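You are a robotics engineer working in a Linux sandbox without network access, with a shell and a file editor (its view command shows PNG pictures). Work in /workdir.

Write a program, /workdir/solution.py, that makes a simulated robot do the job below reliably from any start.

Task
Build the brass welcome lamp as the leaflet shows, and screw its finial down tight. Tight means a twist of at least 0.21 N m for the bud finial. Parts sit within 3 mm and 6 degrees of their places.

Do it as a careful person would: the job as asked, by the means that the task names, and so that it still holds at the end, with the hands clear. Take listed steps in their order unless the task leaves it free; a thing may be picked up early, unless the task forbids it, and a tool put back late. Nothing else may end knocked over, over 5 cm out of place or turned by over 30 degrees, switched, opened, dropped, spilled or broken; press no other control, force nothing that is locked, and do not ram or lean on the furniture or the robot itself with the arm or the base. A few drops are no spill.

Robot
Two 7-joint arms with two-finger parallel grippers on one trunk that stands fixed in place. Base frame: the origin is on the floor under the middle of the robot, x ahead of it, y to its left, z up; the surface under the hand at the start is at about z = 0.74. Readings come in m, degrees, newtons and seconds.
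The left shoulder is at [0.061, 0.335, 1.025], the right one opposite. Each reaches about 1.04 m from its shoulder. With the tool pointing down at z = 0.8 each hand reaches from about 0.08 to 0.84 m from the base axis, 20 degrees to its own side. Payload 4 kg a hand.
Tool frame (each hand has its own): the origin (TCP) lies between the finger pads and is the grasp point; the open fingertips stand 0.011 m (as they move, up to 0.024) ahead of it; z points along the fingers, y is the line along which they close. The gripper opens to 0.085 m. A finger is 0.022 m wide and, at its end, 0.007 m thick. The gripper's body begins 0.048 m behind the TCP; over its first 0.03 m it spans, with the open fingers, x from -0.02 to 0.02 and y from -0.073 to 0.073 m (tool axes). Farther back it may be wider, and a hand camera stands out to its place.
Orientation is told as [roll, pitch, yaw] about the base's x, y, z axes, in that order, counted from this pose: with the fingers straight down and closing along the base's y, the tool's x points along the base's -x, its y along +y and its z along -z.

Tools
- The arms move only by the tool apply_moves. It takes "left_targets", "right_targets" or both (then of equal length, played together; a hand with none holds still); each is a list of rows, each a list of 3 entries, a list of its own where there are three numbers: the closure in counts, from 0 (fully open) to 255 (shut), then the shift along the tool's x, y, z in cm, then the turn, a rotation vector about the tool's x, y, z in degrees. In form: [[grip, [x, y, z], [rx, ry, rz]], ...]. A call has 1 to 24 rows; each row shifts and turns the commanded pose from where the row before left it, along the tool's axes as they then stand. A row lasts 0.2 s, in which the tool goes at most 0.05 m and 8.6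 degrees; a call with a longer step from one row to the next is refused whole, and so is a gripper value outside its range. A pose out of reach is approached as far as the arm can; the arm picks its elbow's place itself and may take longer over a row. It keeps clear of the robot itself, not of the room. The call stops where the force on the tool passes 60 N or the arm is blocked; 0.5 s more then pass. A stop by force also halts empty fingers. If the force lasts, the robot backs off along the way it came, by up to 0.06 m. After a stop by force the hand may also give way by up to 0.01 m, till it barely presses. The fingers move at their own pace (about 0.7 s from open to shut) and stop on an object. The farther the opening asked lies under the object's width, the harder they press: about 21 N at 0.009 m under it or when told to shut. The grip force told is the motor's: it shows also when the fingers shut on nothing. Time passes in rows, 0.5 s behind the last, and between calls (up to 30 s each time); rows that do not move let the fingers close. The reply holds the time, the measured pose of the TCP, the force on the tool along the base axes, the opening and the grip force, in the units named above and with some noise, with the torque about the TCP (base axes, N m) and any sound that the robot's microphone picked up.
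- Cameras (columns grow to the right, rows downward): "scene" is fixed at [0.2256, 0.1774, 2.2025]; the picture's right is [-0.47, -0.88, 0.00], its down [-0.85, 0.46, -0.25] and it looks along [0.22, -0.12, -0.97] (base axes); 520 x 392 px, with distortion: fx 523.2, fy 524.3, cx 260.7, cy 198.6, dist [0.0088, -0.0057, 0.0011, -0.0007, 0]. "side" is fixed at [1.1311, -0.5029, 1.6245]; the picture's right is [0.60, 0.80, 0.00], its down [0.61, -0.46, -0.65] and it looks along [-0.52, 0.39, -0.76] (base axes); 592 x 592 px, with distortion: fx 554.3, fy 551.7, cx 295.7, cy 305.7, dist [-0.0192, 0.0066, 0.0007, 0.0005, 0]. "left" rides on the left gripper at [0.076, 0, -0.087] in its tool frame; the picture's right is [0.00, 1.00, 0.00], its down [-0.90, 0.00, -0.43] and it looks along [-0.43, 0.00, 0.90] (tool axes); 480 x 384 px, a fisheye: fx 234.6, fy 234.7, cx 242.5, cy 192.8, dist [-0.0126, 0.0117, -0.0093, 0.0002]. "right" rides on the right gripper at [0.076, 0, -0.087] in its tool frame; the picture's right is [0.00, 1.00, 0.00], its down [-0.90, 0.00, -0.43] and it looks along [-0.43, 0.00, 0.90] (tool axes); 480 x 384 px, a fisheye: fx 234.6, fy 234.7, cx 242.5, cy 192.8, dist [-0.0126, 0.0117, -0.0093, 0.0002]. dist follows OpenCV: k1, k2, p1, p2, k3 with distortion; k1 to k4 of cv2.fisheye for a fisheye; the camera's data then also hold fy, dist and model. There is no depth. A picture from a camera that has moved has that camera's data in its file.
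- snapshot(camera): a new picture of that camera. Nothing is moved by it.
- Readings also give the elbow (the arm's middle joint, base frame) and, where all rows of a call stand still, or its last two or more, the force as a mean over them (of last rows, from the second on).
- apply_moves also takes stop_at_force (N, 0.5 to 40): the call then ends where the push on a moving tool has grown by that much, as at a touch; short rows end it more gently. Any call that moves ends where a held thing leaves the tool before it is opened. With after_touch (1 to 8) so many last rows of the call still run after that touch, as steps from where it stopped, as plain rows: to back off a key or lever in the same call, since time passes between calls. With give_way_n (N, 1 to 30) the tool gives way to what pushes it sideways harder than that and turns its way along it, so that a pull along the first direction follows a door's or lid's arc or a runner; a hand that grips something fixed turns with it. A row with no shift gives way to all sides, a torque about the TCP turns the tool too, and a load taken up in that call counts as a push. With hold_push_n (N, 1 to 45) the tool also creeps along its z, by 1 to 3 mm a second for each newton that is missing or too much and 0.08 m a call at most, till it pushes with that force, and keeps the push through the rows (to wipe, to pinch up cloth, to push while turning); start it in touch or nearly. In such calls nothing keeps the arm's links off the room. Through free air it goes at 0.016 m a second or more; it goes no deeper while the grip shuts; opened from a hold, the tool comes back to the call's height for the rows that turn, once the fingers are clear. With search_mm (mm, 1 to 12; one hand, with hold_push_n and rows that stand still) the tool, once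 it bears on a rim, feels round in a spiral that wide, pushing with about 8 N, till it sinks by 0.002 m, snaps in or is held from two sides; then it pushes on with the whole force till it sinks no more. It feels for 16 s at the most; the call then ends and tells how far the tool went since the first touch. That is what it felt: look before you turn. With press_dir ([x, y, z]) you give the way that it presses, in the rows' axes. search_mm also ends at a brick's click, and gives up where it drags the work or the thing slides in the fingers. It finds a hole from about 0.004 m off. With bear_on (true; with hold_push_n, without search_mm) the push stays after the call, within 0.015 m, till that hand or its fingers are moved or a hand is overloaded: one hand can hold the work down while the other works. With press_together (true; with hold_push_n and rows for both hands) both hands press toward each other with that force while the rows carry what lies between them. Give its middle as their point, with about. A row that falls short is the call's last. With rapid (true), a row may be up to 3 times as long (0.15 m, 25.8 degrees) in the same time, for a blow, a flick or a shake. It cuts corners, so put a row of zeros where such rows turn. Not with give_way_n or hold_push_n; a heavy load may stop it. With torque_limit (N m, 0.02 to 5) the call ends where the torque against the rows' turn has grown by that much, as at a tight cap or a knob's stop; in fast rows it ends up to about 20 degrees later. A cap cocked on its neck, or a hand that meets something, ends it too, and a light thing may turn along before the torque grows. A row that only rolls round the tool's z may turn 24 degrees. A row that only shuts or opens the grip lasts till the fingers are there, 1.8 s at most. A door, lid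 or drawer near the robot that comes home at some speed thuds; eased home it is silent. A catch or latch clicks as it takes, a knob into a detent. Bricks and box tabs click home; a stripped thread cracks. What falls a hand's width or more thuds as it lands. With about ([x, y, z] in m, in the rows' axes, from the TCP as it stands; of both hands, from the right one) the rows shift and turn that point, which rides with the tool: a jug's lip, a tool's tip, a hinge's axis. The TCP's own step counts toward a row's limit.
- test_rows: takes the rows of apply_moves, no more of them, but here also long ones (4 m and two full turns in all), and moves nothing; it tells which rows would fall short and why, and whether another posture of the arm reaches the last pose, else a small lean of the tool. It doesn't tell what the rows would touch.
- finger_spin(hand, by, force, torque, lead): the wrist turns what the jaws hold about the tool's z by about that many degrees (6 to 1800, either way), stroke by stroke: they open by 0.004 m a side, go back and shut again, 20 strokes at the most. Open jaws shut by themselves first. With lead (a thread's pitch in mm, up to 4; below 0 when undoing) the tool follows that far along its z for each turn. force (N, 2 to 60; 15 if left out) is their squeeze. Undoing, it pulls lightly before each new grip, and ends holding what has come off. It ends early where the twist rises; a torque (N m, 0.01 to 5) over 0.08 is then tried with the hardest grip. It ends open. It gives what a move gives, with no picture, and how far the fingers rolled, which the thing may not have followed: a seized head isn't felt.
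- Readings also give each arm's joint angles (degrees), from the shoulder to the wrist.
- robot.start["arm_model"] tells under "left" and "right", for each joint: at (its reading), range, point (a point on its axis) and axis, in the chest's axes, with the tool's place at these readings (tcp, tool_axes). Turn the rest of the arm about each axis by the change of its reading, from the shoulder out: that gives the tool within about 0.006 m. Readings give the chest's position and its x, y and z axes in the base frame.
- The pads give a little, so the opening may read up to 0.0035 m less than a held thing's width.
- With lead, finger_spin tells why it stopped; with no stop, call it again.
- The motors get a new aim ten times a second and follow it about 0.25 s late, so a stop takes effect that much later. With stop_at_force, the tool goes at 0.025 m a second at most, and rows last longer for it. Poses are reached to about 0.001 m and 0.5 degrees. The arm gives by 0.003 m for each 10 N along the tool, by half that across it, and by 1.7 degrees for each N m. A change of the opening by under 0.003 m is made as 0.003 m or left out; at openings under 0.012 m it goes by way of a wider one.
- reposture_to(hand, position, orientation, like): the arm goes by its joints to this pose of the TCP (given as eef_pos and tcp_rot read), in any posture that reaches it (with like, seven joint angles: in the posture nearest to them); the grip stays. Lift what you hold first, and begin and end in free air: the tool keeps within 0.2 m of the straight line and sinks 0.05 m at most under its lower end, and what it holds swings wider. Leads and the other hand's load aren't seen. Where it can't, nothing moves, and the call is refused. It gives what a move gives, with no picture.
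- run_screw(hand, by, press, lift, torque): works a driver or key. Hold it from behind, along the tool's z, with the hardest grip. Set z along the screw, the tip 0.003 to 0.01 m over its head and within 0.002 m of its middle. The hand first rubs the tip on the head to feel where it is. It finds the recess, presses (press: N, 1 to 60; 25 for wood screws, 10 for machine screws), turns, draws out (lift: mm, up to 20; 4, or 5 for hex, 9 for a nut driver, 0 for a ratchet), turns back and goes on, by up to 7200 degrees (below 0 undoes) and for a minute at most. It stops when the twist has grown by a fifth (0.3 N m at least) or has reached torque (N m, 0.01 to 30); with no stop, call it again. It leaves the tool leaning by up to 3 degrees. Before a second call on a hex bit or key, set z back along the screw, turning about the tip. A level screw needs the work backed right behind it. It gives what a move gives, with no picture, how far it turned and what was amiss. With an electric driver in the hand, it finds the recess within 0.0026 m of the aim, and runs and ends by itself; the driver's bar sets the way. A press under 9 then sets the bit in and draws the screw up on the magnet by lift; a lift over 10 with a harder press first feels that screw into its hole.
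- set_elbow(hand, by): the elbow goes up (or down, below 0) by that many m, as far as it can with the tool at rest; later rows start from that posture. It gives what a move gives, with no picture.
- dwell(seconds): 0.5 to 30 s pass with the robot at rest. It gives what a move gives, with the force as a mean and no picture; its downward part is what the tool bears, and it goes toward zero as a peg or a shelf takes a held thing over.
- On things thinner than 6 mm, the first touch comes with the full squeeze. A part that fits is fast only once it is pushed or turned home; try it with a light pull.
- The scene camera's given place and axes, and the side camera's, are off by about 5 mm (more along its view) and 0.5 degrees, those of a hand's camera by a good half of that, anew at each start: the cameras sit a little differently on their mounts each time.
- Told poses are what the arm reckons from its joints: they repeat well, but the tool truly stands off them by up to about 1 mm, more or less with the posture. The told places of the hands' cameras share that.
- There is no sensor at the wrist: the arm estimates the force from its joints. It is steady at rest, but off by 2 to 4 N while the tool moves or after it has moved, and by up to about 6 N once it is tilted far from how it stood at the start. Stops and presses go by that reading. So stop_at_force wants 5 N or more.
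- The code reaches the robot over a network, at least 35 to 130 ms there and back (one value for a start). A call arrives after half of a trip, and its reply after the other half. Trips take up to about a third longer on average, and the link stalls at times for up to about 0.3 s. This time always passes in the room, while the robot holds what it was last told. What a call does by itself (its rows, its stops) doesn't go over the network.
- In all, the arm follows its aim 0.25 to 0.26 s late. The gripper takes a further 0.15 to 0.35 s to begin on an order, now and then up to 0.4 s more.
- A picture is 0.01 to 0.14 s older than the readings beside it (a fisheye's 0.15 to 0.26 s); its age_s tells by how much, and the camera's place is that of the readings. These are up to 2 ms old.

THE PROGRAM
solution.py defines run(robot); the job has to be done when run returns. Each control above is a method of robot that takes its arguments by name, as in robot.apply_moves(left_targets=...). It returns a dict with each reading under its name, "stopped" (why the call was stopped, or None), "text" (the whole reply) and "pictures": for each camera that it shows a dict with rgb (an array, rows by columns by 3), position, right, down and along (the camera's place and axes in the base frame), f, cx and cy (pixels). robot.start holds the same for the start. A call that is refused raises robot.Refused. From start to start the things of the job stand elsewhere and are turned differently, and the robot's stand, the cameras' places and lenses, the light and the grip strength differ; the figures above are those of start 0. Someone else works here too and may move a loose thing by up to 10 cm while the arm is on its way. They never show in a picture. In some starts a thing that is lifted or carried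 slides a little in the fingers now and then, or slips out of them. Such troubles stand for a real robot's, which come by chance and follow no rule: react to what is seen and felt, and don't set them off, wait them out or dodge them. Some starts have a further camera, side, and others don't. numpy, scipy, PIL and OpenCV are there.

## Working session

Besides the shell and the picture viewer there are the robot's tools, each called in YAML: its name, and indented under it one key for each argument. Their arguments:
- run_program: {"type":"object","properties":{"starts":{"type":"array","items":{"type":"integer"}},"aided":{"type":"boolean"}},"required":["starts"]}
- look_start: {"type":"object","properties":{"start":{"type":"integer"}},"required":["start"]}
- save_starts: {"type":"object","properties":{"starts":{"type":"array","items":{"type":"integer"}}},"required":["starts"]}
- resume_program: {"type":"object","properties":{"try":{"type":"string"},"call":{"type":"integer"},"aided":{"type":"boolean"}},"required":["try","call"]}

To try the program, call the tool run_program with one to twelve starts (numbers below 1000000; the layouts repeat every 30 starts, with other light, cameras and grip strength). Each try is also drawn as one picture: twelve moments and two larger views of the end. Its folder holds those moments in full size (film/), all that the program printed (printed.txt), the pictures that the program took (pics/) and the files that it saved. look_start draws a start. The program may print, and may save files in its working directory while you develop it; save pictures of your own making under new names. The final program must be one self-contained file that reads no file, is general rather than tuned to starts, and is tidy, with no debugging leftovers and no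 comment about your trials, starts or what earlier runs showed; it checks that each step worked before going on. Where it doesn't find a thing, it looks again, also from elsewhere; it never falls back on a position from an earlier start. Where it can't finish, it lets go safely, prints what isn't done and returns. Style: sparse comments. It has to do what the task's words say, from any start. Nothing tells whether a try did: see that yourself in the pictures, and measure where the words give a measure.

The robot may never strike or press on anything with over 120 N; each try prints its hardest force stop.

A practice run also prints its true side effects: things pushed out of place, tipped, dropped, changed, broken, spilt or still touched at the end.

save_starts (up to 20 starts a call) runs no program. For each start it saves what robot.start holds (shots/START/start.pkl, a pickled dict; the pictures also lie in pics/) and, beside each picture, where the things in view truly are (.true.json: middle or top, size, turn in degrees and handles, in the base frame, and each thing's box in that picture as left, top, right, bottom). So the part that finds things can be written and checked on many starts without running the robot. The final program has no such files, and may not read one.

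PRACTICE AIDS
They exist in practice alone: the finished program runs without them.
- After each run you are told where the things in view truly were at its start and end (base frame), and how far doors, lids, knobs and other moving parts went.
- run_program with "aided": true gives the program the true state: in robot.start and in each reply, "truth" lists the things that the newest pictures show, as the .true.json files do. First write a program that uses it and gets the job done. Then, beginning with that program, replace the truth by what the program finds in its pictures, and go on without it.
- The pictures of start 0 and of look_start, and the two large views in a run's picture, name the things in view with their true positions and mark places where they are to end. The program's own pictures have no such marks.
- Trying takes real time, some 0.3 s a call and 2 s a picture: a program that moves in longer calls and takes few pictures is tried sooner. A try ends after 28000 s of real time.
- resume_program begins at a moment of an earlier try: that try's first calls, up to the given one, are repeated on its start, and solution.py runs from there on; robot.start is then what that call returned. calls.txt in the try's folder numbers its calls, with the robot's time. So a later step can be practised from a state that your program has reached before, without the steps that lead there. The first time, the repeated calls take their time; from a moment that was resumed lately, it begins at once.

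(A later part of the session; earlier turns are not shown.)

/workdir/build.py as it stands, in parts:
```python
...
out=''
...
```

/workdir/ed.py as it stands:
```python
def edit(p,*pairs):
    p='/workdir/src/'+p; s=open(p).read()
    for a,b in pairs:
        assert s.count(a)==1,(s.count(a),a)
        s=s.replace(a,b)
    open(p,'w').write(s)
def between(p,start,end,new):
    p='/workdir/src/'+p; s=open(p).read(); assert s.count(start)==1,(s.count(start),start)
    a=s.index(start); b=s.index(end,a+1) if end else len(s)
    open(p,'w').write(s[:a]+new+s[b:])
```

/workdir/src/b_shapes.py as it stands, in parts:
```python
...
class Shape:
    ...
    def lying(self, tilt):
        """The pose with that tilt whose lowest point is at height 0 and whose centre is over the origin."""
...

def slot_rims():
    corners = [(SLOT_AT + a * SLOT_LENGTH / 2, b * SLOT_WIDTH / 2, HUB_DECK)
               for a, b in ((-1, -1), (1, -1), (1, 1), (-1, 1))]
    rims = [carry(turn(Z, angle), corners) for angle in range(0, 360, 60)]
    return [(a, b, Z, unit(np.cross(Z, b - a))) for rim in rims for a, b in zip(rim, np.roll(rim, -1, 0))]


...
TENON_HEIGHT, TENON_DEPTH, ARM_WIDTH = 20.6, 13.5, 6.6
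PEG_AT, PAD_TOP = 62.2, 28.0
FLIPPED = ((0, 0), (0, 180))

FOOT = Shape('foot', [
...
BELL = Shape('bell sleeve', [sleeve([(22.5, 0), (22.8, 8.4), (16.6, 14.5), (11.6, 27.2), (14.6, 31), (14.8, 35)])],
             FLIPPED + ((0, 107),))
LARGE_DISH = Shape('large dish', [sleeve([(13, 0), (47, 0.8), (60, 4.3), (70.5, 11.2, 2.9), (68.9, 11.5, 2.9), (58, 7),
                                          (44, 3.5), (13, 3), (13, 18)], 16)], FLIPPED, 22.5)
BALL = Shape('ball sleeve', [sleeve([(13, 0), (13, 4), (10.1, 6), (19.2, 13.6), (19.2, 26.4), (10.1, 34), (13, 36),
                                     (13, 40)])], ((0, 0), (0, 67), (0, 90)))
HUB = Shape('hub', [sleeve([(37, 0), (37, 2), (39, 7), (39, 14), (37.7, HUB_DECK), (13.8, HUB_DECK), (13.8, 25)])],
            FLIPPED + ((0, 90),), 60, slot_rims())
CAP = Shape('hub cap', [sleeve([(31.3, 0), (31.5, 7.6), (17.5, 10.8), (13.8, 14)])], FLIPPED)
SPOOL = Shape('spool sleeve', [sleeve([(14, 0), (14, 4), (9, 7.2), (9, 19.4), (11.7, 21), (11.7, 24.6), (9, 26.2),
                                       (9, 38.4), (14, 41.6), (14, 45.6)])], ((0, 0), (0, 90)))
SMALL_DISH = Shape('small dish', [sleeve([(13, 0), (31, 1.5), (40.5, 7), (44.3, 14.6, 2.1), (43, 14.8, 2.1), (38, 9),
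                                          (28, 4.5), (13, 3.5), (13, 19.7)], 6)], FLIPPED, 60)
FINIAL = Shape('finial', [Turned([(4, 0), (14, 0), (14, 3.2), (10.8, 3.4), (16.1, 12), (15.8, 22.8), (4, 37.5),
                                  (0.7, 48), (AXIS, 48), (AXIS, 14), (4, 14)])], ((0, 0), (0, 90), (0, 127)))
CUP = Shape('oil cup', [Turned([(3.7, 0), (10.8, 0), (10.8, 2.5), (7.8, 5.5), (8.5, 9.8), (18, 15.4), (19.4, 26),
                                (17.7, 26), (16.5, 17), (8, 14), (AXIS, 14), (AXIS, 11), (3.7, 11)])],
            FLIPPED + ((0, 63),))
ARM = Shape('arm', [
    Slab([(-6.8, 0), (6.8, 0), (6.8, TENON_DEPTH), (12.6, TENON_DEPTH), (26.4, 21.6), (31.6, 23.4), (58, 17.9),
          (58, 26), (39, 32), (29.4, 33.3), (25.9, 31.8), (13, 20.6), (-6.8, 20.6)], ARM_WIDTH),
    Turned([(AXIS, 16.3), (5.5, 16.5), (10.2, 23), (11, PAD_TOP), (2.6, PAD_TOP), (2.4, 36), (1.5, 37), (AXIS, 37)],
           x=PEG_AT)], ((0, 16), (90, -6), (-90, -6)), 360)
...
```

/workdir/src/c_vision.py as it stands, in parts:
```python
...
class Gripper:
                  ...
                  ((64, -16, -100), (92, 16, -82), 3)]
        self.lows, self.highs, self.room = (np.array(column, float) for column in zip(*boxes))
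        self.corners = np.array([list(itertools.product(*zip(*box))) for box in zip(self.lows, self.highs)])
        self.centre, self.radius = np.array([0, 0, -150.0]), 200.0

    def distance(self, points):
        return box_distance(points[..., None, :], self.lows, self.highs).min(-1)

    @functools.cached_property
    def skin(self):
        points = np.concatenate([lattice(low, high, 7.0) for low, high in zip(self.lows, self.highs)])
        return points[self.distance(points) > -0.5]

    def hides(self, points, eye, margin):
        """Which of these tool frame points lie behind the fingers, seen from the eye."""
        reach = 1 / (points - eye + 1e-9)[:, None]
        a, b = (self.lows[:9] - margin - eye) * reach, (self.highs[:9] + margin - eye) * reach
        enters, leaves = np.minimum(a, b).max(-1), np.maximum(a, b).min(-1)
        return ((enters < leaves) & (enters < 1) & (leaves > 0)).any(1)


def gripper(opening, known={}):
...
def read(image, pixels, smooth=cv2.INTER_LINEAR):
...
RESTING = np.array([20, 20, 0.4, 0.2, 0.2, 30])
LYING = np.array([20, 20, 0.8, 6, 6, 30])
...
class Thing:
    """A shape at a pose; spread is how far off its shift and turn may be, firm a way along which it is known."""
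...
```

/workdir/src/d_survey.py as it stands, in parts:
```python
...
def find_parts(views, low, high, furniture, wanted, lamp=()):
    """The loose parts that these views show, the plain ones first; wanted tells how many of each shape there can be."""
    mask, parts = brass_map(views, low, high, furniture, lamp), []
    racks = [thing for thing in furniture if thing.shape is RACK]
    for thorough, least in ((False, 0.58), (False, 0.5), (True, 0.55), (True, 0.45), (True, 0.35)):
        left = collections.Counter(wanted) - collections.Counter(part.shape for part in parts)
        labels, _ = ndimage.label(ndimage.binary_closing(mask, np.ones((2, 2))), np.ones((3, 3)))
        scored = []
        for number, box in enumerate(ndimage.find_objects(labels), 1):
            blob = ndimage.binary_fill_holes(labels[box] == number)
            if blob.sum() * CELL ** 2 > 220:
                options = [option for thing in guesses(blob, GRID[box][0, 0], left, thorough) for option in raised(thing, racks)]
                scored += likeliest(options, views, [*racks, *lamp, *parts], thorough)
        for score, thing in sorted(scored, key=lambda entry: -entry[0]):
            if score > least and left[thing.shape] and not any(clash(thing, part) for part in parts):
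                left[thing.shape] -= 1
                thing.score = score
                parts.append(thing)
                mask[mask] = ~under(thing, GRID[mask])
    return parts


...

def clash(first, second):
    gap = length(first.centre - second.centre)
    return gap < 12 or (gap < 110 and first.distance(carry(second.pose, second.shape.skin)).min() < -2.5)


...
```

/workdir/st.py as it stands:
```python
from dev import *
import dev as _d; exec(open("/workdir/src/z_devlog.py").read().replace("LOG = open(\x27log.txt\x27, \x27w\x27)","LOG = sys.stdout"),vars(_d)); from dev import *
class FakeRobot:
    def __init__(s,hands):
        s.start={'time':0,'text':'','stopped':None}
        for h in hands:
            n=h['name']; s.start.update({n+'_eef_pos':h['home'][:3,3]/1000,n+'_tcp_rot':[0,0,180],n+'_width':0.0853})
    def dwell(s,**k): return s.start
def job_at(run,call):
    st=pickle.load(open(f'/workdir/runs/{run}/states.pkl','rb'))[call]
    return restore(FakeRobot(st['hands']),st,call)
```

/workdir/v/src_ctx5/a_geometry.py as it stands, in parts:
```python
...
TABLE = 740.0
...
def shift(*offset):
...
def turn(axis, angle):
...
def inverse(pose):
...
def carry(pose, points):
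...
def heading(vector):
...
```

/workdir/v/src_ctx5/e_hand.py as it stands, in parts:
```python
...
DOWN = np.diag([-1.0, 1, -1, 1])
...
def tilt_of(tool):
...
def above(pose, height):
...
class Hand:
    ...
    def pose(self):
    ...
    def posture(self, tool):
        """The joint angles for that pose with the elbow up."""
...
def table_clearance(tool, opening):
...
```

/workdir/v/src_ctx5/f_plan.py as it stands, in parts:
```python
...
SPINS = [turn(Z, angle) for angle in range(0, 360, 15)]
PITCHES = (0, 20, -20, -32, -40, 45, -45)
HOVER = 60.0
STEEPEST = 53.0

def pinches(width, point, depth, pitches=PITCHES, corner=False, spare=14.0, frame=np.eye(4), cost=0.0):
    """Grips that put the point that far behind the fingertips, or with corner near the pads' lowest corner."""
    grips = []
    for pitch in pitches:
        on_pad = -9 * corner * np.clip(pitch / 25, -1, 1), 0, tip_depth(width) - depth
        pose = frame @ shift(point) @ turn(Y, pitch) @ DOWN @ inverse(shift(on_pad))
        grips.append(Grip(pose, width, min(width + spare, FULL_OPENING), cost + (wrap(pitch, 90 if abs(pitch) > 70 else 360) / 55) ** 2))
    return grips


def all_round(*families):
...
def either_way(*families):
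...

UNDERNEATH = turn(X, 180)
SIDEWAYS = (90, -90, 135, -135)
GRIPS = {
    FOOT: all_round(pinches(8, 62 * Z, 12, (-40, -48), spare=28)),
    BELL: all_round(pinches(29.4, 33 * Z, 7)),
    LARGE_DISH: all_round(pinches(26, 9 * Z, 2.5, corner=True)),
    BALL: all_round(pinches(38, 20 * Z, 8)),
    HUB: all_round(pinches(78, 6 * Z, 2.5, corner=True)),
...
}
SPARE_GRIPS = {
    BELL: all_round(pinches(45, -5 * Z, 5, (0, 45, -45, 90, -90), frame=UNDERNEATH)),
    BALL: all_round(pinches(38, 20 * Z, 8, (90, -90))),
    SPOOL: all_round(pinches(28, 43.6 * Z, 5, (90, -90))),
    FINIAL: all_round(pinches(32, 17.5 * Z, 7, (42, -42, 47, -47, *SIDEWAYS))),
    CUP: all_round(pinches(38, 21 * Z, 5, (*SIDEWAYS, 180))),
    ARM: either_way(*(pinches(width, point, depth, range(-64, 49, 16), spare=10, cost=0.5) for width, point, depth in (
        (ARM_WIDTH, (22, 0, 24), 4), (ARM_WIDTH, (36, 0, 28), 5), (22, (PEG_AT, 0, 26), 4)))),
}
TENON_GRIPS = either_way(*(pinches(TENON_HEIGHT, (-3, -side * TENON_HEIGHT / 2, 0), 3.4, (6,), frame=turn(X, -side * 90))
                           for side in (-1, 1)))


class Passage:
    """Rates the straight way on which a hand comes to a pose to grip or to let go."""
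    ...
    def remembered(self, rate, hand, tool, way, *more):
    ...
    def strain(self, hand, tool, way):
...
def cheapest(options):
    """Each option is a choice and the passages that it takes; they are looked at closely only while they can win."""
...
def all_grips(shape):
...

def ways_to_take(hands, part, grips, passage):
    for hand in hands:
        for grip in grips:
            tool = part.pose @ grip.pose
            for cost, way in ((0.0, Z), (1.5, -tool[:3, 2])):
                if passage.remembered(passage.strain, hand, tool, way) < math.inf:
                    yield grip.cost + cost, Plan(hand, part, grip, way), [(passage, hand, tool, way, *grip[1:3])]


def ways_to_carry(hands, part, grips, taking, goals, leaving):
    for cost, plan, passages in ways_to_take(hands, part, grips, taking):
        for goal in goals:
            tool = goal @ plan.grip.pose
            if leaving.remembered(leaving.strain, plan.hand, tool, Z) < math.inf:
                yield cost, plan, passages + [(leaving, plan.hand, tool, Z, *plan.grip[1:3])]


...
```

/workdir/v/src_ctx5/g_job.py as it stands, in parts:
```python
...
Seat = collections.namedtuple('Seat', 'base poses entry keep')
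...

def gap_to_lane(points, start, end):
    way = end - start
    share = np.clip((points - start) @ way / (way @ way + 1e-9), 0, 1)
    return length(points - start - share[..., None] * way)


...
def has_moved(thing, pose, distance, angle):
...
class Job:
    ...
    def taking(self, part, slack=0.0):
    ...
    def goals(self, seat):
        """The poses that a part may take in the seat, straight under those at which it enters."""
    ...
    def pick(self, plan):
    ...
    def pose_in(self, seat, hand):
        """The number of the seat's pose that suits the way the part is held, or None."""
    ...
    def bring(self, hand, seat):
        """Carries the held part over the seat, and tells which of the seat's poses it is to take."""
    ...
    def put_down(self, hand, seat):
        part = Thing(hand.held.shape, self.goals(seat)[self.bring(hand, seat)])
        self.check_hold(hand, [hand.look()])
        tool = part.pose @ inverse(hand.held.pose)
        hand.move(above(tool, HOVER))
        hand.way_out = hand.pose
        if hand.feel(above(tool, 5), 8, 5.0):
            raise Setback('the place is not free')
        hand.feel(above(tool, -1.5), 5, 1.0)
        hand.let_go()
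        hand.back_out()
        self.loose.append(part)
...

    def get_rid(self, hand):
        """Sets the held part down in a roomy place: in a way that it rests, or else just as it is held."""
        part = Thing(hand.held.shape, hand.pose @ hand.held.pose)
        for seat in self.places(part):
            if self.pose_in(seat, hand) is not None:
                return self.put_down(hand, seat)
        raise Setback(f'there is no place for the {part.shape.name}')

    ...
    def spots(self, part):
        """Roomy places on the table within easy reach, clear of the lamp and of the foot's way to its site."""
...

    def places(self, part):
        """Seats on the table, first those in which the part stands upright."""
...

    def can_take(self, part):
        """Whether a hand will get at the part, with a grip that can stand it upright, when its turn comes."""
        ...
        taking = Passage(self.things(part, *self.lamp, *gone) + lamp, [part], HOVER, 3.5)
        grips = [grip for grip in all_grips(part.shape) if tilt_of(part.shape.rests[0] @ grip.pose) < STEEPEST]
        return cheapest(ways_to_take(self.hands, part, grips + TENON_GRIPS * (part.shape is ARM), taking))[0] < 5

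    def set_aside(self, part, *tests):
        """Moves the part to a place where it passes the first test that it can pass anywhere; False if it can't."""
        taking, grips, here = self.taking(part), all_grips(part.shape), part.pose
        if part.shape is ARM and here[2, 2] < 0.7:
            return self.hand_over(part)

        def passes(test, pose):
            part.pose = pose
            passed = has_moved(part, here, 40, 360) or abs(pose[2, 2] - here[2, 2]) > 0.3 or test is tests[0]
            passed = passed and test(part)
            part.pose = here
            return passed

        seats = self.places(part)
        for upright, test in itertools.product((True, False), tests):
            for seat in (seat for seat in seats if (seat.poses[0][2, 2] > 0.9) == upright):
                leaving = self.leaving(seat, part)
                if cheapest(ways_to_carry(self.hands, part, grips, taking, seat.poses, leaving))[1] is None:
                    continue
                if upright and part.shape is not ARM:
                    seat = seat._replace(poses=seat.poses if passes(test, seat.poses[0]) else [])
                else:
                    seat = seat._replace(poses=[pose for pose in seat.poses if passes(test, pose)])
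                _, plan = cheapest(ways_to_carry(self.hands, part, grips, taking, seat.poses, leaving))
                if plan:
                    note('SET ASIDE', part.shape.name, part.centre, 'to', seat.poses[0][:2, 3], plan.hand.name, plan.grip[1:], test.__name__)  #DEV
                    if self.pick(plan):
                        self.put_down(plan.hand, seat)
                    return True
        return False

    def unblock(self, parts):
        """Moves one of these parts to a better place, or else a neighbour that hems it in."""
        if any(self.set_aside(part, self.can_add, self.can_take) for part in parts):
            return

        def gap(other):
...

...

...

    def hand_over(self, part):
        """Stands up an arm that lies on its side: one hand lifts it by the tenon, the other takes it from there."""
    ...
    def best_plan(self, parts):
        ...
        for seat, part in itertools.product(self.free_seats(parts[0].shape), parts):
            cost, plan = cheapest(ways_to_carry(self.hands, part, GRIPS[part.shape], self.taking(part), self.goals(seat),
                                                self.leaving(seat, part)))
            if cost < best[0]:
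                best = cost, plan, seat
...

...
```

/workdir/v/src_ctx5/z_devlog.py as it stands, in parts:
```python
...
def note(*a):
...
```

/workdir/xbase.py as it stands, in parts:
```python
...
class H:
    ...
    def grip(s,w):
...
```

View /workdir/v/d.png

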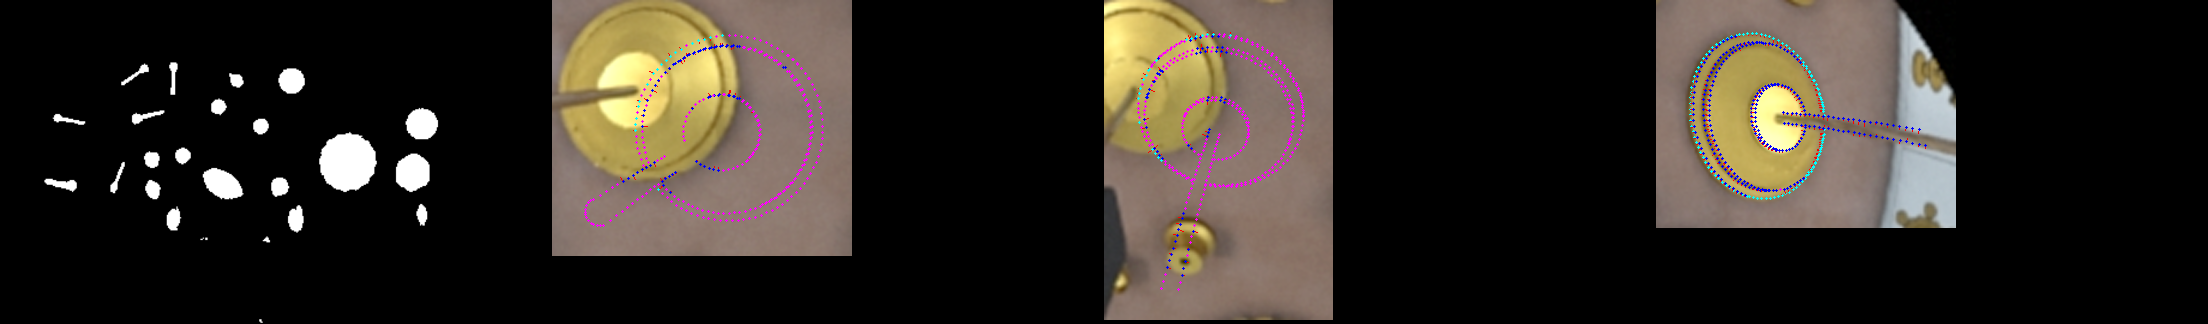

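```bash
cd /workdir && python3 - <<'EOF'
from ed import *
edit('b_shapes.py',
 ("FLIPPED + ((0, 107),))","pitched(0, 12, 107, 180))"),
 ("(13, 3), (13, 18)], 16)], FLIPPED, 22.5)","(13, 3), (13, 18)], 16)], pitched(0, 180), 22.5)"),
 ("((0, 0), (0, 67), (0, 90)))","pitched(0, 67, 90))"),
 ("FLIPPED + ((0, 90),), 60","pitched(0, 90, 180), 60"),
 ("(13.8, 14)])], FLIPPED)","(13.8, 14)])], pitched(0, 90, 180))"),
 ("(14, 45.6)])], ((0, 0), (0, 90)))","(14, 45.6)])], pitched(0, 90))"),
 ("6)], FLIPPED, 60)","6)], pitched(0, 180), 60)"),
 ("((0, 0), (0, 90), (0, 127)))","pitched(0, 90, 127))"),
 ("FLIPPED + ((0, 63),))","pitched(0, 63, 85, 180))"),
 ("FLIPPED = ((0, 0), (0, 180))\n",""),
 ("def slot_rims():","def pitched(*angles):\n    return [(0, angle) for angle in angles]\n\n\ndef slot_rims():"))
between('f_plan.py','UNDERNEATH =','GRIPS = {','''def lengthwise(rest):
    """Upright grips on the two ends of an arm that lies on its side."""
    frame = shift(carry(rest, (ARM.low[0], 0, 18))) @ turn(Z, heading(rest[:3, 0]) + 90)
    return pinches(80, (0, -40, 0), 2.6, (0,), frame=inverse(rest) @ frame, cost=0.5)


''')
between('f_plan.py','SPARE_GRIPS = {','TENON_GRIPS','''SPARE_GRIPS = {
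    BELL: all_round(pinches(45, 5 * Z, 5, ANY_PITCH, cost=0.3)),
    BALL: all_round(pinches(38, 20 * Z, 8, ANY_PITCH, cost=0.3)),
    HUB: all_round(*(pinches(78, 10 * Z, 2.5, ANY_PITCH, corner, cost=0.3) for corner in (1, -1))),
    CAP: all_round(*(pinches(63, 4 * Z, 2.5, ANY_PITCH, corner, cost=0.3) for corner in (1, -1))),
    SPOOL: all_round(pinches(28, 43.6 * Z, 5, ANY_PITCH, cost=0.3)),
    FINIAL: all_round(pinches(32, 17.5 * Z, 7, (42, -42, 47, -47)), pinches(32, 17.5 * Z, 7, ANY_PITCH, cost=0.3)),
    CUP: all_round(pinches(38, 21 * Z, 5, ANY_PITCH, cost=0.3),
                   *(pinches(38, 21 * Z, 3, (120, -120, 135, -135, 150, -150, 180), corner, cost=0.6) for corner in (1, -1))),
    ARM: either_way(*map(lengthwise, ARM.rests[1:]),
                    *(pinches(width, point, depth, range(-64, 49, 16), spare=10, cost=0.5) for width, point, depth in (
                        (ARM_WIDTH, (22, 0, 24), 4), (ARM_WIDTH, (36, 0, 28), 5), (22, (PEG_AT, 0, 26), 4)))),
}
''')
edit('f_plan.py',("HOVER = 60.0","ANY_PITCH = range(-165, 181, 15)\nHOVER = 60.0"),
("corner=False, spare","corner=0, spare"),
('''"""Grips that put the point that far behind the fingertips, or with corner near the pads' lowest corner."""''','''"""Grips that put the point that far behind the fingertips; corner 1 or -1 puts it near the pads' low or high corner."""'''),
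('''def ways_to_carry(hands, part, grips, taking, goals, leaving):
    for cost, plan, passages in ways_to_take(hands, part, grips, taking):
''','''def ways_to_carry(takes, goals, leaving):
    for cost, plan, passages in takes:
'''))
s=open('src/f_plan.py').read().replace('corner=True','corner=1'); open('src/f_plan.py','w').write(s)
between('g_job.py','    def places(self, part):','    def can_take(','''    def places(self, part, rest):
        return [Seat(None, [spot @ spin @ rest for spin in SPINS[::2]], 0, None) for spot in self.spots(part)]

''')
between('g_job.py','    def set_aside(self','    def unblock(','''    def set_aside(self, part, *tests):
        """Moves the part, as upright as it can be, to a place where it passes the first test possible; False if none."""
        here = part.pose
        if part.shape is ARM and here[2, 2] < 0.7 and self.hand_over(part):
            return True

        def passes(test, pose):
            part.pose = pose
            passed = has_moved(part, here, 40, 360) or abs(pose[2, 2] - here[2, 2]) > 0.3 or test is tests[0]
            passed = passed and test(part)
            part.pose = here
            return passed

        takes = [take for take in ways_to_take(self.hands, part, all_grips(part.shape), self.taking(part)) if cheapest([take])[1]]
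        for rest, test in itertools.product(part.shape.rests, tests):
            suited = [take for take in takes if can_rest(rest, take[1].grip)]
            for seat in self.places(part, rest) if suited else []:
                leaving = self.leaving(seat, part)
                if cheapest(ways_to_carry(suited, seat.poses, leaving))[1] is None:
                    continue
                if abs(rest[2, 2]) > 0.99:
                    seat = seat._replace(poses=seat.poses if passes(test, seat.poses[0]) else [])
                else:
                    seat = seat._replace(poses=[pose for pose in seat.poses if passes(test, pose)])
                _, plan = cheapest(ways_to_carry(suited, seat.poses, leaving))
                if plan:
                    note('SET ASIDE', part.shape.name, part.centre, 'to', seat.poses[0][:2, 3], plan.hand.name, plan.grip[1:], test.__name__, 'tilt', round(tilt_of(here @ DOWN)), round(tilt_of(rest @ DOWN)))  #DEV
                    if self.pick(plan):
                        self.put_down(plan.hand, seat)
                    return True
        return False

''')
edit('f_plan.py',("def ways_to_take(hands",'''def can_rest(rest, grip):
    """Whether the grip can set its part down in that way."""
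    tool = above(rest, TABLE) @ grip.pose
    return tilt_of(tool) < STEEPEST and table_clearance(tool, grip.width) > 0.4


def ways_to_take(hands'''))
edit('g_job.py',
('''        for seat in self.places(part):
            if self.pose_in(seat, hand) is not None:
                return self.put_down(hand, seat)
''','''        for rest in part.shape.rests:
            for seat in self.places(part, rest):
                if self.pose_in(seat, hand) is not None:
                    return self.put_down(hand, seat)
'''),
('''"""Sets the held part down in a roomy place: in a way that it rests, or else just as it is held."""''','''"""Sets the held part down in a roomy place, as upright as it can be."""'''),
('''        part = Thing(hand.held.shape, self.goals(seat)[self.bring(hand, seat)])
''','''        shape, pose = hand.held.shape, self.goals(seat)[self.bring(hand, seat)]
        part = Thing(shape, pose, RESTING if pose[2, 2] > shape.rests[0][2, 2] - 0.01 else LYING)
'''),
('''        grips = [grip for grip in all_grips(part.shape) if tilt_of(part.shape.rests[0] @ grip.pose) < STEEPEST]
''','''        grips = upright_grips(part.shape)
'''),
('''            cost, plan = cheapest(ways_to_carry(self.hands, part, GRIPS[part.shape], self.taking(part), self.goals(seat),
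                                                self.leaving(seat, part)))
''','''            takes = ways_to_take(self.hands, part, GRIPS[part.shape], self.taking(part))
            cost, plan = cheapest(ways_to_carry(takes, self.goals(seat), self.leaving(seat, part)))
'''),
('''        if any(self.set_aside(part, self.can_add, self.can_take) for part in parts):
            return
''','''        for tests in ((self.can_add, self.can_take), (self.can_add, bool)):
            if any(self.set_aside(part, *tests) for part in parts):
                return
'''))
edit('f_plan.py',("def ways_to_take(hands",'''@functools.cache
def upright_grips(shape):
    return [grip for grip in all_grips(shape) if tilt_of(shape.rests[0] @ grip.pose) < STEEPEST]


def ways_to_take(hands'''))
EOF
python3 --version; cat > t27.py <<'EOF'
from st import *
import dev
def trial(job,part):
    job.pick=lambda plan:(print('   pick tilt',round(tilt_of(plan.part.pose@plan.grip.pose)),plan.way,plan.grip[1:]),False)[1]
    for k in range(4):
        t0=time.time(); b=job.boldness
        try: job.unblock([part])
        except Setback as e: print(e); break
        print('   %.1fs'%(time.time()-t0))
        if job.boldness==b: break
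    job.boldness=0
if __name__=='__main__':
    job=job_at('028_start11',541); trial(job,[p for p in job.loose if p.shape is ARM][0])
    job=job_at('028_start8',1291); cup=job.loose[0]
    for at,tilt in (((535,-141,768),145),((650,-300,753),180),((650,-300,756),63)):
        cup.pose=shift(*at)@turn(Y,-tilt)@shift(-CUP.centre); print('cup',tilt); trial(job,cup)
    job.lamp=job.lamp[:1]
    for shape in (BELL,BALL,HUB,CAP,SPOOL):
        for rest in shape.rests[1:]:
            p=Thing(shape,shift(650,-300,TABLE)@turn(Z,40)@rest); job.loose=[p]; print(shape.name,round(tilt_of(rest@DOWN))); trial(job,p)
EOF
python3 t27.py
```

```text
Python 3.13.15
BOLDER 0.0
   0.1s
BOLDER 1.5
   0.1s
BOLDER 3.0
   0.1s
SET ASIDE arm [ 541.  -214.7  754.9] to [ 576.3 -479.4] right (80, 85.3, 0.5) can_take tilt 96 90
   pick tilt 9 [0. 0. 1.] (80, 85.3, 0.5)
   1.1s
cup 145
SET ASIDE oil cup [ 535. -141.  768.] to [ 529.8 -430.8] right (38, 52.0, 0.8975206611570248) bool tilt 145 180
   pick tilt 5 [0. 0. 1.] (38, 52.0, 0.8975206611570248)
   10.1s
cup 180
SET ASIDE oil cup [ 650. -300.  753.] to [ 569.7 -430.8] right (38, 52.0, 0.6) bool tilt 180 180
   pick tilt 0 [0. 0. 1.] (38, 52.0, 0.6)
   10.2s
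cup 63
SET ASIDE oil cup [ 650. -300.  756.] to [ 569.7 -430.8] right (38, 52.0, 0.6694214876033059) can_add tilt 63 0
   pick tilt 22 [0. 0. 1.] (38, 52.0, 0.6694214876033059)
   0.7s
bell sleeve 12
SET ASIDE bell sleeve [ 650.  -300.   761.8] to [ 572.3 -445.8] right (29.4, 43.4, 0.0) can_add tilt 12 0
   pick tilt 12 [0. 0. 1.] (29.4, 43.4, 0.0)
   1.5s
bell sleeve 107
SET ASIDE bell sleeve [ 650.  -300.   759.2] to [ 555.6 -445.8] right (45, 59.0, 0.3) bool tilt 107 107
   pick tilt 23 [0. 0. 1.] (45, 59.0, 0.3)
   34.4s
bell sleeve 180
SET ASIDE bell sleeve [ 650.  -300.   757.5] to [ 555.6 -445.8] right (45, 59.0, 0.5975206611570247) bool tilt 180 107
   pick tilt 30 [0. 0. 1.] (45, 59.0, 0.5975206611570247)
   35.1s
ball sleeve 67
SET ASIDE ball sleeve [ 650.  -300.   760.1] to [ 569.9 -430.3] right (38, 52.0, 0.6694214876033059) can_add tilt 67 0
   pick tilt 25 [0. 0. 1.] (38, 52.0, 0.6694214876033059)
   0.6s
ball sleeve 90
SET ASIDE ball sleeve [ 650.  -300.   759.2] to [ 551.5 -430.3] right (38, 52.0, 0.37438016528925616) can_add tilt 90 67
   pick tilt 21 [0. 0. 1.] (38, 52.0, 0.37438016528925616)
   1.1s
hub 90
SET ASIDE hub [ 650. -300.  779.] to [ 571.8 -460.9] right (78, 85.3, 0.3) can_add tilt 90 90
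   pick tilt 0 [0. 0. 1.] (78, 85.3, 0.3)
   1.3s
hub 180
SET ASIDE hub [ 650.  -300.   752.5] to [ 571.8 -460.9] right (78, 85.3, 0.9694214876033058) can_add tilt 180 90
   pick tilt 45 [0. 0. 1.] (78, 85.3, 0.9694214876033058)
   2.3s
hub cap 90
SET ASIDE hub cap [ 650.  -300.   771.5] to [ 572.9 -445.5] right (63, 77.0, 0.3) can_add tilt 90 90
   pick tilt 0 [0. 0. 1.] (63, 77.0, 0.3)
   1.1s
hub cap 180
SET ASIDE hub cap [ 650. -300.  747.] to [ 579. -442.] right (63, 77.0, 0.3) bool tilt 180 180
   pick tilt 0 [0. 0. 1.] (63, 77.0, 0.3)
   14.2s
spool sleeve 90
SET ASIDE spool sleeve [ 650. -300.  754.] to [ 560.  -447.4] right (28, 42.0, 0.3) can_add tilt 90 90
   pick tilt 0 [0. 0. 1.] (28, 42.0, 0.3)
   0.6s
```

```bash
cd /workdir && cat > t28.py <<'EOF'
from dev import *
for shape in (BELL,BALL,HUB,CAP,SPOOL,FINIAL,CUP):
    G=all_grips(shape); ok=[np.array([can_rest(r,g) for g in G]) for r in shape.rests]; T=[round(tilt_of(r@DOWN)) for r in shape.rests]
    print(shape.name,len(G),{(T[j],T[i]):int((ok[i]&ok[j]).sum()) for j in range(len(T)) for i in range(j)})
EOF
python3 t28.py; cat > t29.py <<'EOF'
from dev import *
def why(shape,a,b,grips):
    for g in grips:
        r=[]
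        for t in (a,b):
            tool=above(shape.lying(turn(Y,t)),TABLE)@g.pose; sh=gripper(g.width); c=carry(tool,sh.corners)[...,2].min(1)-sh.room-TABLE
            r.append((round(tilt_of(tool)),round(float(c.min()),1),int(c.argmin())))
        if max(r[0][0],r[1][0])<60: print(shape.name,r)
for c in (1,-1): why(CUP,180,85,[g._replace(pose=s@g.pose) for g in pinches(38,21*Z,3,(135,-135),c) for s in (SPINS[0],SPINS[12])])
for c in (1,-1): why(CAP,180,90,[g._replace(pose=s@g.pose) for g in pinches(63,4*Z,2.5,(135,-135),c) for s in (SPINS[0],SPINS[12])])
for c in (0,1,-1): why(BELL,107,12,[g._replace(pose=s@g.pose) for g in pinches(45,5*Z,2.5,(60,-60),c) for s in (SPINS[0],SPINS[12])])
why(BELL,107,12,[g._replace(pose=s@g.pose) for g in pinches(29.4,33*Z,3,(60,-60),0) for s in (SPINS[0],SPINS[12])])
EOF
python3 t29.py
```

```text
bell sleeve 744 {(12, 0): 154, (107, 0): 0, (107, 12): 0, (180, 0): 0, (180, 12): 0, (180, 107): 12}
ball sleeve 744 {(67, 0): 36, (90, 0): 5, (90, 67): 25}
hub 1320 {(90, 0): 23, (180, 0): 0, (180, 90): 10}
hub cap 1320 {(90, 0): 15, (180, 0): 0, (180, 90): 6}
spool sleeve 744 {(90, 0): 5}
finial 696 {(90, 0): 6, (127, 0): 0, (127, 90): 18}
oil cup 1080 {(63, 0): 40, (85, 0): 15, (85, 63): 39, (180, 0): 0, (180, 63): 0, (180, 85): 2}
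oil cup [(45, -11.3, 0), (50, 15.4, 0)]
oil cup [(45, -11.3, 0), (50, 15.4, 0)]
oil cup [(45, 1.5, 0), (50, 1.6, 0)]
oil cup [(45, 1.5, 0), (50, 1.6, 0)]
hub cap [(45, -5.9, 0), (45, 28.3, 0)]
hub cap [(45, -5.9, 0), (45, 28.3, 0)]
hub cap [(45, 6.8, 0), (45, 15.6, 0)]
hub cap [(45, 6.8, 0), (45, 15.6, 0)]
bell sleeve [(47, 13.1, 0), (48, -0.3, 0)]
bell sleeve [(47, 13.1, 0), (48, -0.3, 0)]
bell sleeve [(47, 6.5, 0), (48, 6.4, 0)]
bell sleeve [(47, 6.5, 0), (48, 6.4, 0)]
bell sleeve [(47, 19.7, 0), (48, -7.0, 0)]
bell sleeve [(47, 19.7, 0), (48, -7.0, 0)]
bell sleeve [(47, 4.6, 0), (48, 26.8, 0)]
bell sleeve [(47, 4.6, 0), (48, 26.8, 0)]
```

```bash
cd /workdir && python3 - <<'EOF'
from ed import *
edit('f_plan.py',("BELL: all_round(pinches(45, 5 * Z, 5, ANY_PITCH, cost=0.3)),","BELL: all_round(pinches(45, 5 * Z, 5, ANY_PITCH, cost=0.3), pinches(29.4, 33 * Z, 4, (60, -60, 75, -75))),"))
EOF
cat > t30.py <<'EOF'
from st import *
job=job_at('028_start8',1291); cup=job.loose[0]
cup.pose=shift(650,-300,TABLE)@CUP.rests[3]
takes=[t for t in ways_to_take(job.hands,cup,all_grips(CUP),job.taking(cup)) if cheapest([t])[1]]
print(len(takes),sorted({round(tilt_of(cup.pose@t[1].grip.pose)) for t in takes}))
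rest=CUP.rests[2]; suited=[t for t in takes if can_rest(rest,t[1].grip)]; print(len(suited))
for g in all_grips(CUP):
    if can_rest(rest,g) and can_rest(CUP.rests[3],g):
        tool=cup.pose@g.pose; h=job.hands[1]; print(h.posture(tool).round(),h.strain(tool),tool[:3,:3].round(1).tolist())
EOF
python3 t30.py
```

```text
196 [0, 30, 45]
0
[  2.  92.   0.   2.   2. 131.   3.] inf [[0.7, 0.0, -0.7], [0.0, -1.0, -0.0], [-0.7, 0.0, -0.7]]
[   2.   92.    0.    2.    2.  131. -177.] inf [[-0.7, 0.0, -0.7], [0.0, 1.0, 0.0], [0.7, 0.0, -0.7]]
```

```bash
cd /workdir && python3 - <<'EOF'
from ed import *
between('g_job.py','    def places(self, part, rest):','    def can_take(','')
edit('g_job.py',
('''            suited = [take for take in takes if can_rest(rest, take[1].grip)]
            for seat in self.places(part, rest) if suited else []:
                leaving = self.leaving(seat, part)
                if cheapest(ways_to_carry(suited, seat.poses, leaving))[1] is None:
                    continue
                if abs(rest[2, 2]) > 0.99:
                    seat = seat._replace(poses=seat.poses if passes(test, seat.poses[0]) else [])
                else:
                    seat = seat._replace(poses=[pose for pose in seat.poses if passes(test, pose)])
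                _, plan = cheapest(ways_to_carry(suited, seat.poses, leaving))
''','''            suited = [take for take in takes if can_rest(part.shape, rest, take[1].grip)]
            for spot in self.spots(part)[:30] if suited else []:
                poses = [spot @ spin @ rest for spin in SPINS[::2]]
                if cheapest(ways_to_carry(suited, on_table(part.shape, poses).poses, leaving))[1] is None:
                    continue
                if abs(rest[2, 2]) > 0.99:
                    seat = on_table(part.shape, poses if passes(test, poses[0]) else [])
                else:
                    seat = on_table(part.shape, [pose for pose in poses if passes(test, pose)])
                _, plan = cheapest(ways_to_carry(suited, seat.poses, leaving))
'''),
('''        for rest, test in itertools.product(part.shape.rests, tests):
''','''        leaving = self.leaving(on_table(part.shape, []), part)
        for rest, test in itertools.product(part.shape.rests, tests):
'''),
('''        for rest in part.shape.rests:
            for seat in self.places(part, rest):
                if self.pose_in(seat, hand) is not None:
                    return self.put_down(hand, seat)
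''','''        for rest, spot in itertools.product(part.shape.rests, self.spots(part)):
            seat = on_table(part.shape, [spot @ spin @ rest for spin in SPINS[::2]])
            if self.pose_in(seat, hand) is not None:
                return self.put_down(hand, seat)
'''),
('''def gap_to_lane(''','''def on_table(shape, poses):
    return Seat(None, [alike for pose in poses for alike in rolled(shape, pose)], 0, None)


def gap_to_lane('''))
between('f_plan.py','def can_rest(','@functools.cache','''def rolled(shape, pose):
    """The poses in which a part that lies in that pose looks the same."""
    return [pose] if shape is ARM or abs(pose[2, 2]) > 0.99 else [pose @ spin for spin in SPINS]


def can_rest(shape, rest, grip):
    """Whether the grip can set its part down in that way."""
    tools = (pose @ grip.pose for pose in rolled(shape, above(rest, TABLE)))
    return any(tilt_of(tool) < STEEPEST and table_clearance(tool, grip.width) > 0.4 for tool in tools)


''')
edit('f_plan.py',("            if leaving.remembered(leaving.strain, plan.hand, tool, Z) < math.inf:","            if tool[2, 2] < -0.5 and leaving.remembered(leaving.strain, plan.hand, tool, Z) < math.inf:"))
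edit('d_survey.py',("                thing.score = score\n","                thing.score, thing.pose = score, levelled(thing)\n"),
("def clash(",'''def levelled(thing):
    """The pose of a round thing that leans, spun so that its y axis is level."""
    up = thing.pose[2, :3]
    return thing.pose if thing.shape is ARM or abs(up[2]) > 0.95 else thing.pose @ turn(Z, heading(-up))


def clash('''))
EOF
python3 t27.py 2>&1 | grep -v BOLDER | paste - - - - | sed 's/SET ASIDE//; s/  */ /g' | cut -c1-200
```

```text
 0.1s	 0.1s	 0.1s	 arm [ 541. -214.7 754.9] to [ 576.3 -479.4] right (80, 85.3, 0.5) can_take tilt 96 90
 pick tilt 9 [0. 0. 1.] (80, 85.3, 0.5)	 1.1s	cup 145	 oil cup [ 535. -141. 768.] to [ 516.9 -430.8] right (38, 52.0, 1.2694214876033059) can_add tilt 145 85
 pick tilt 10 [0. 0. 1.] (38, 52.0, 1.2694214876033059)	 3.7s	cup 180	 oil cup [ 650. -300. 753.] to [ 558.4 -437.3] right (38, 52.0, 1.2694214876033059) can_add tilt 180 85
 pick tilt 45 [0. 0. 1.] (38, 52.0, 1.2694214876033059)	 2.1s	cup 63	 oil cup [ 650. -300. 756.] to [ 569.7 -430.8] right (38, 52.0, 0.6694214876033059) can_add tilt 63 0
 pick tilt 22 [0. 0. 1.] (38, 52.0, 0.6694214876033059)	 0.8s	bell sleeve 12	 bell sleeve [ 650. -300. 761.8] to [ 572.3 -445.8] right (29.4, 43.4, 0.0) can_add tilt 12 0
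 pick tilt 12 [0. 0. 1.] (29.4, 43.4, 0.0)	 1.7s	bell sleeve 107	 bell sleeve [ 650. -300. 759.2] to [ 555.6 -445.8] right (45, 59.0, 0.3) bool tilt 107 107
 pick tilt 23 [0. 0. 1.] (45, 59.0, 0.3)	 26.1s	bell sleeve 180	 bell sleeve [ 650. -300. 757.5] to [ 555.6 -445.8] right (45, 59.0, 0.5975206611570247) bool tilt 180 107
 pick tilt 30 [0. 0. 1.] (45, 59.0, 0.5975206611570247)	 34.7s	ball sleeve 67	 ball sleeve [ 650. -300. 760.1] to [ 569.9 -430.3] right (38, 52.0, 0.6694214876033059) can_add tilt 67 0
 pick tilt 25 [0. 0. 1.] (38, 52.0, 0.6694214876033059)	 0.6s	ball sleeve 90	 ball sleeve [ 650. -300. 759.2] to [ 551.5 -430.3] right (38, 52.0, 0.37438016528925616) can_add tilt 90 67
 pick tilt 21 [0. 0. 1.] (38, 52.0, 0.37438016528925616)	 1.1s	hub 90	 hub [ 650. -300. 779.] to [ 571.8 -460.9] right (78, 85.3, 0.3) can_add tilt 90 90
 pick tilt 0 [0. 0. 1.] (78, 85.3, 0.3)	 1.6s	hub 180	 hub [ 650. -300. 752.5] to [ 571.8 -460.9] right (78, 85.3, 0.9694214876033058) can_add tilt 180 90
 pick tilt 45 [0. 0. 1.] (78, 85.3, 0.9694214876033058)	 2.5s	hub cap 90	 hub cap [ 650. -300. 771.5] to [ 572.9 -445.5] right (63, 77.0, 0.3) can_add tilt 90 90
 pick tilt 0 [0. 0. 1.] (63, 77.0, 0.3)	 1.4s	hub cap 180	 hub cap [ 650. -300. 747.] to [ 572.9 -445.5] right (63, 77.0, 0.9694214876033058) can_add tilt 180 90
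 pick tilt 45 [0. 0. 1.] (63, 77.0, 0.9694214876033058)	 1.8s	spool sleeve 90	 spool sleeve [ 650. -300. 754.] to [ 560. -447.4] right (28, 42.0, 0.3) can_add tilt 90 90
 pick tilt 0 [0. 0. 1.] (28, 42.0, 0.3)	 0.7s		
```

```bash
cd /workdir && ls && wc -l src/* && python3 build.py && wc -l solution.py
```

```text
base.py
build.py
dev.py
devfit.py
dump.py
ed.py
ex1.py
ex2.py
ex3.py
ex4.py
fake.py
geo.py
leaf.py
mont.py
ortho.py
pics
rect.py
rep.py
runs
shapefit.py
shots
solution.py
src
st.py
start0
t1.py
t10.py
t11.py
t12.py
t13.py
t14.py
t15.py
t16.py
t17.py
t18.py
t19.py
t2.py
t20.py
t21.py
t22.py
t23.py
t24.py
t25.py
t26.py
t27.py
t28.py
t29.py
t3.py
t30.py
t4.py
t5.py
t6.py
t7.py
t8.py
t9.py
truth.py
v
x1.py
xbase.py
   102 src/a_geometry.py
   178 src/b_shapes.py
   303 src/c_vision.py
   283 src/d_survey.py
   292 src/e_hand.py
   170 src/f_plan.py
   676 src/g_job.py
    50 src/z_devlog.py
  2054 total
2058 lines
2058 solution.py
```

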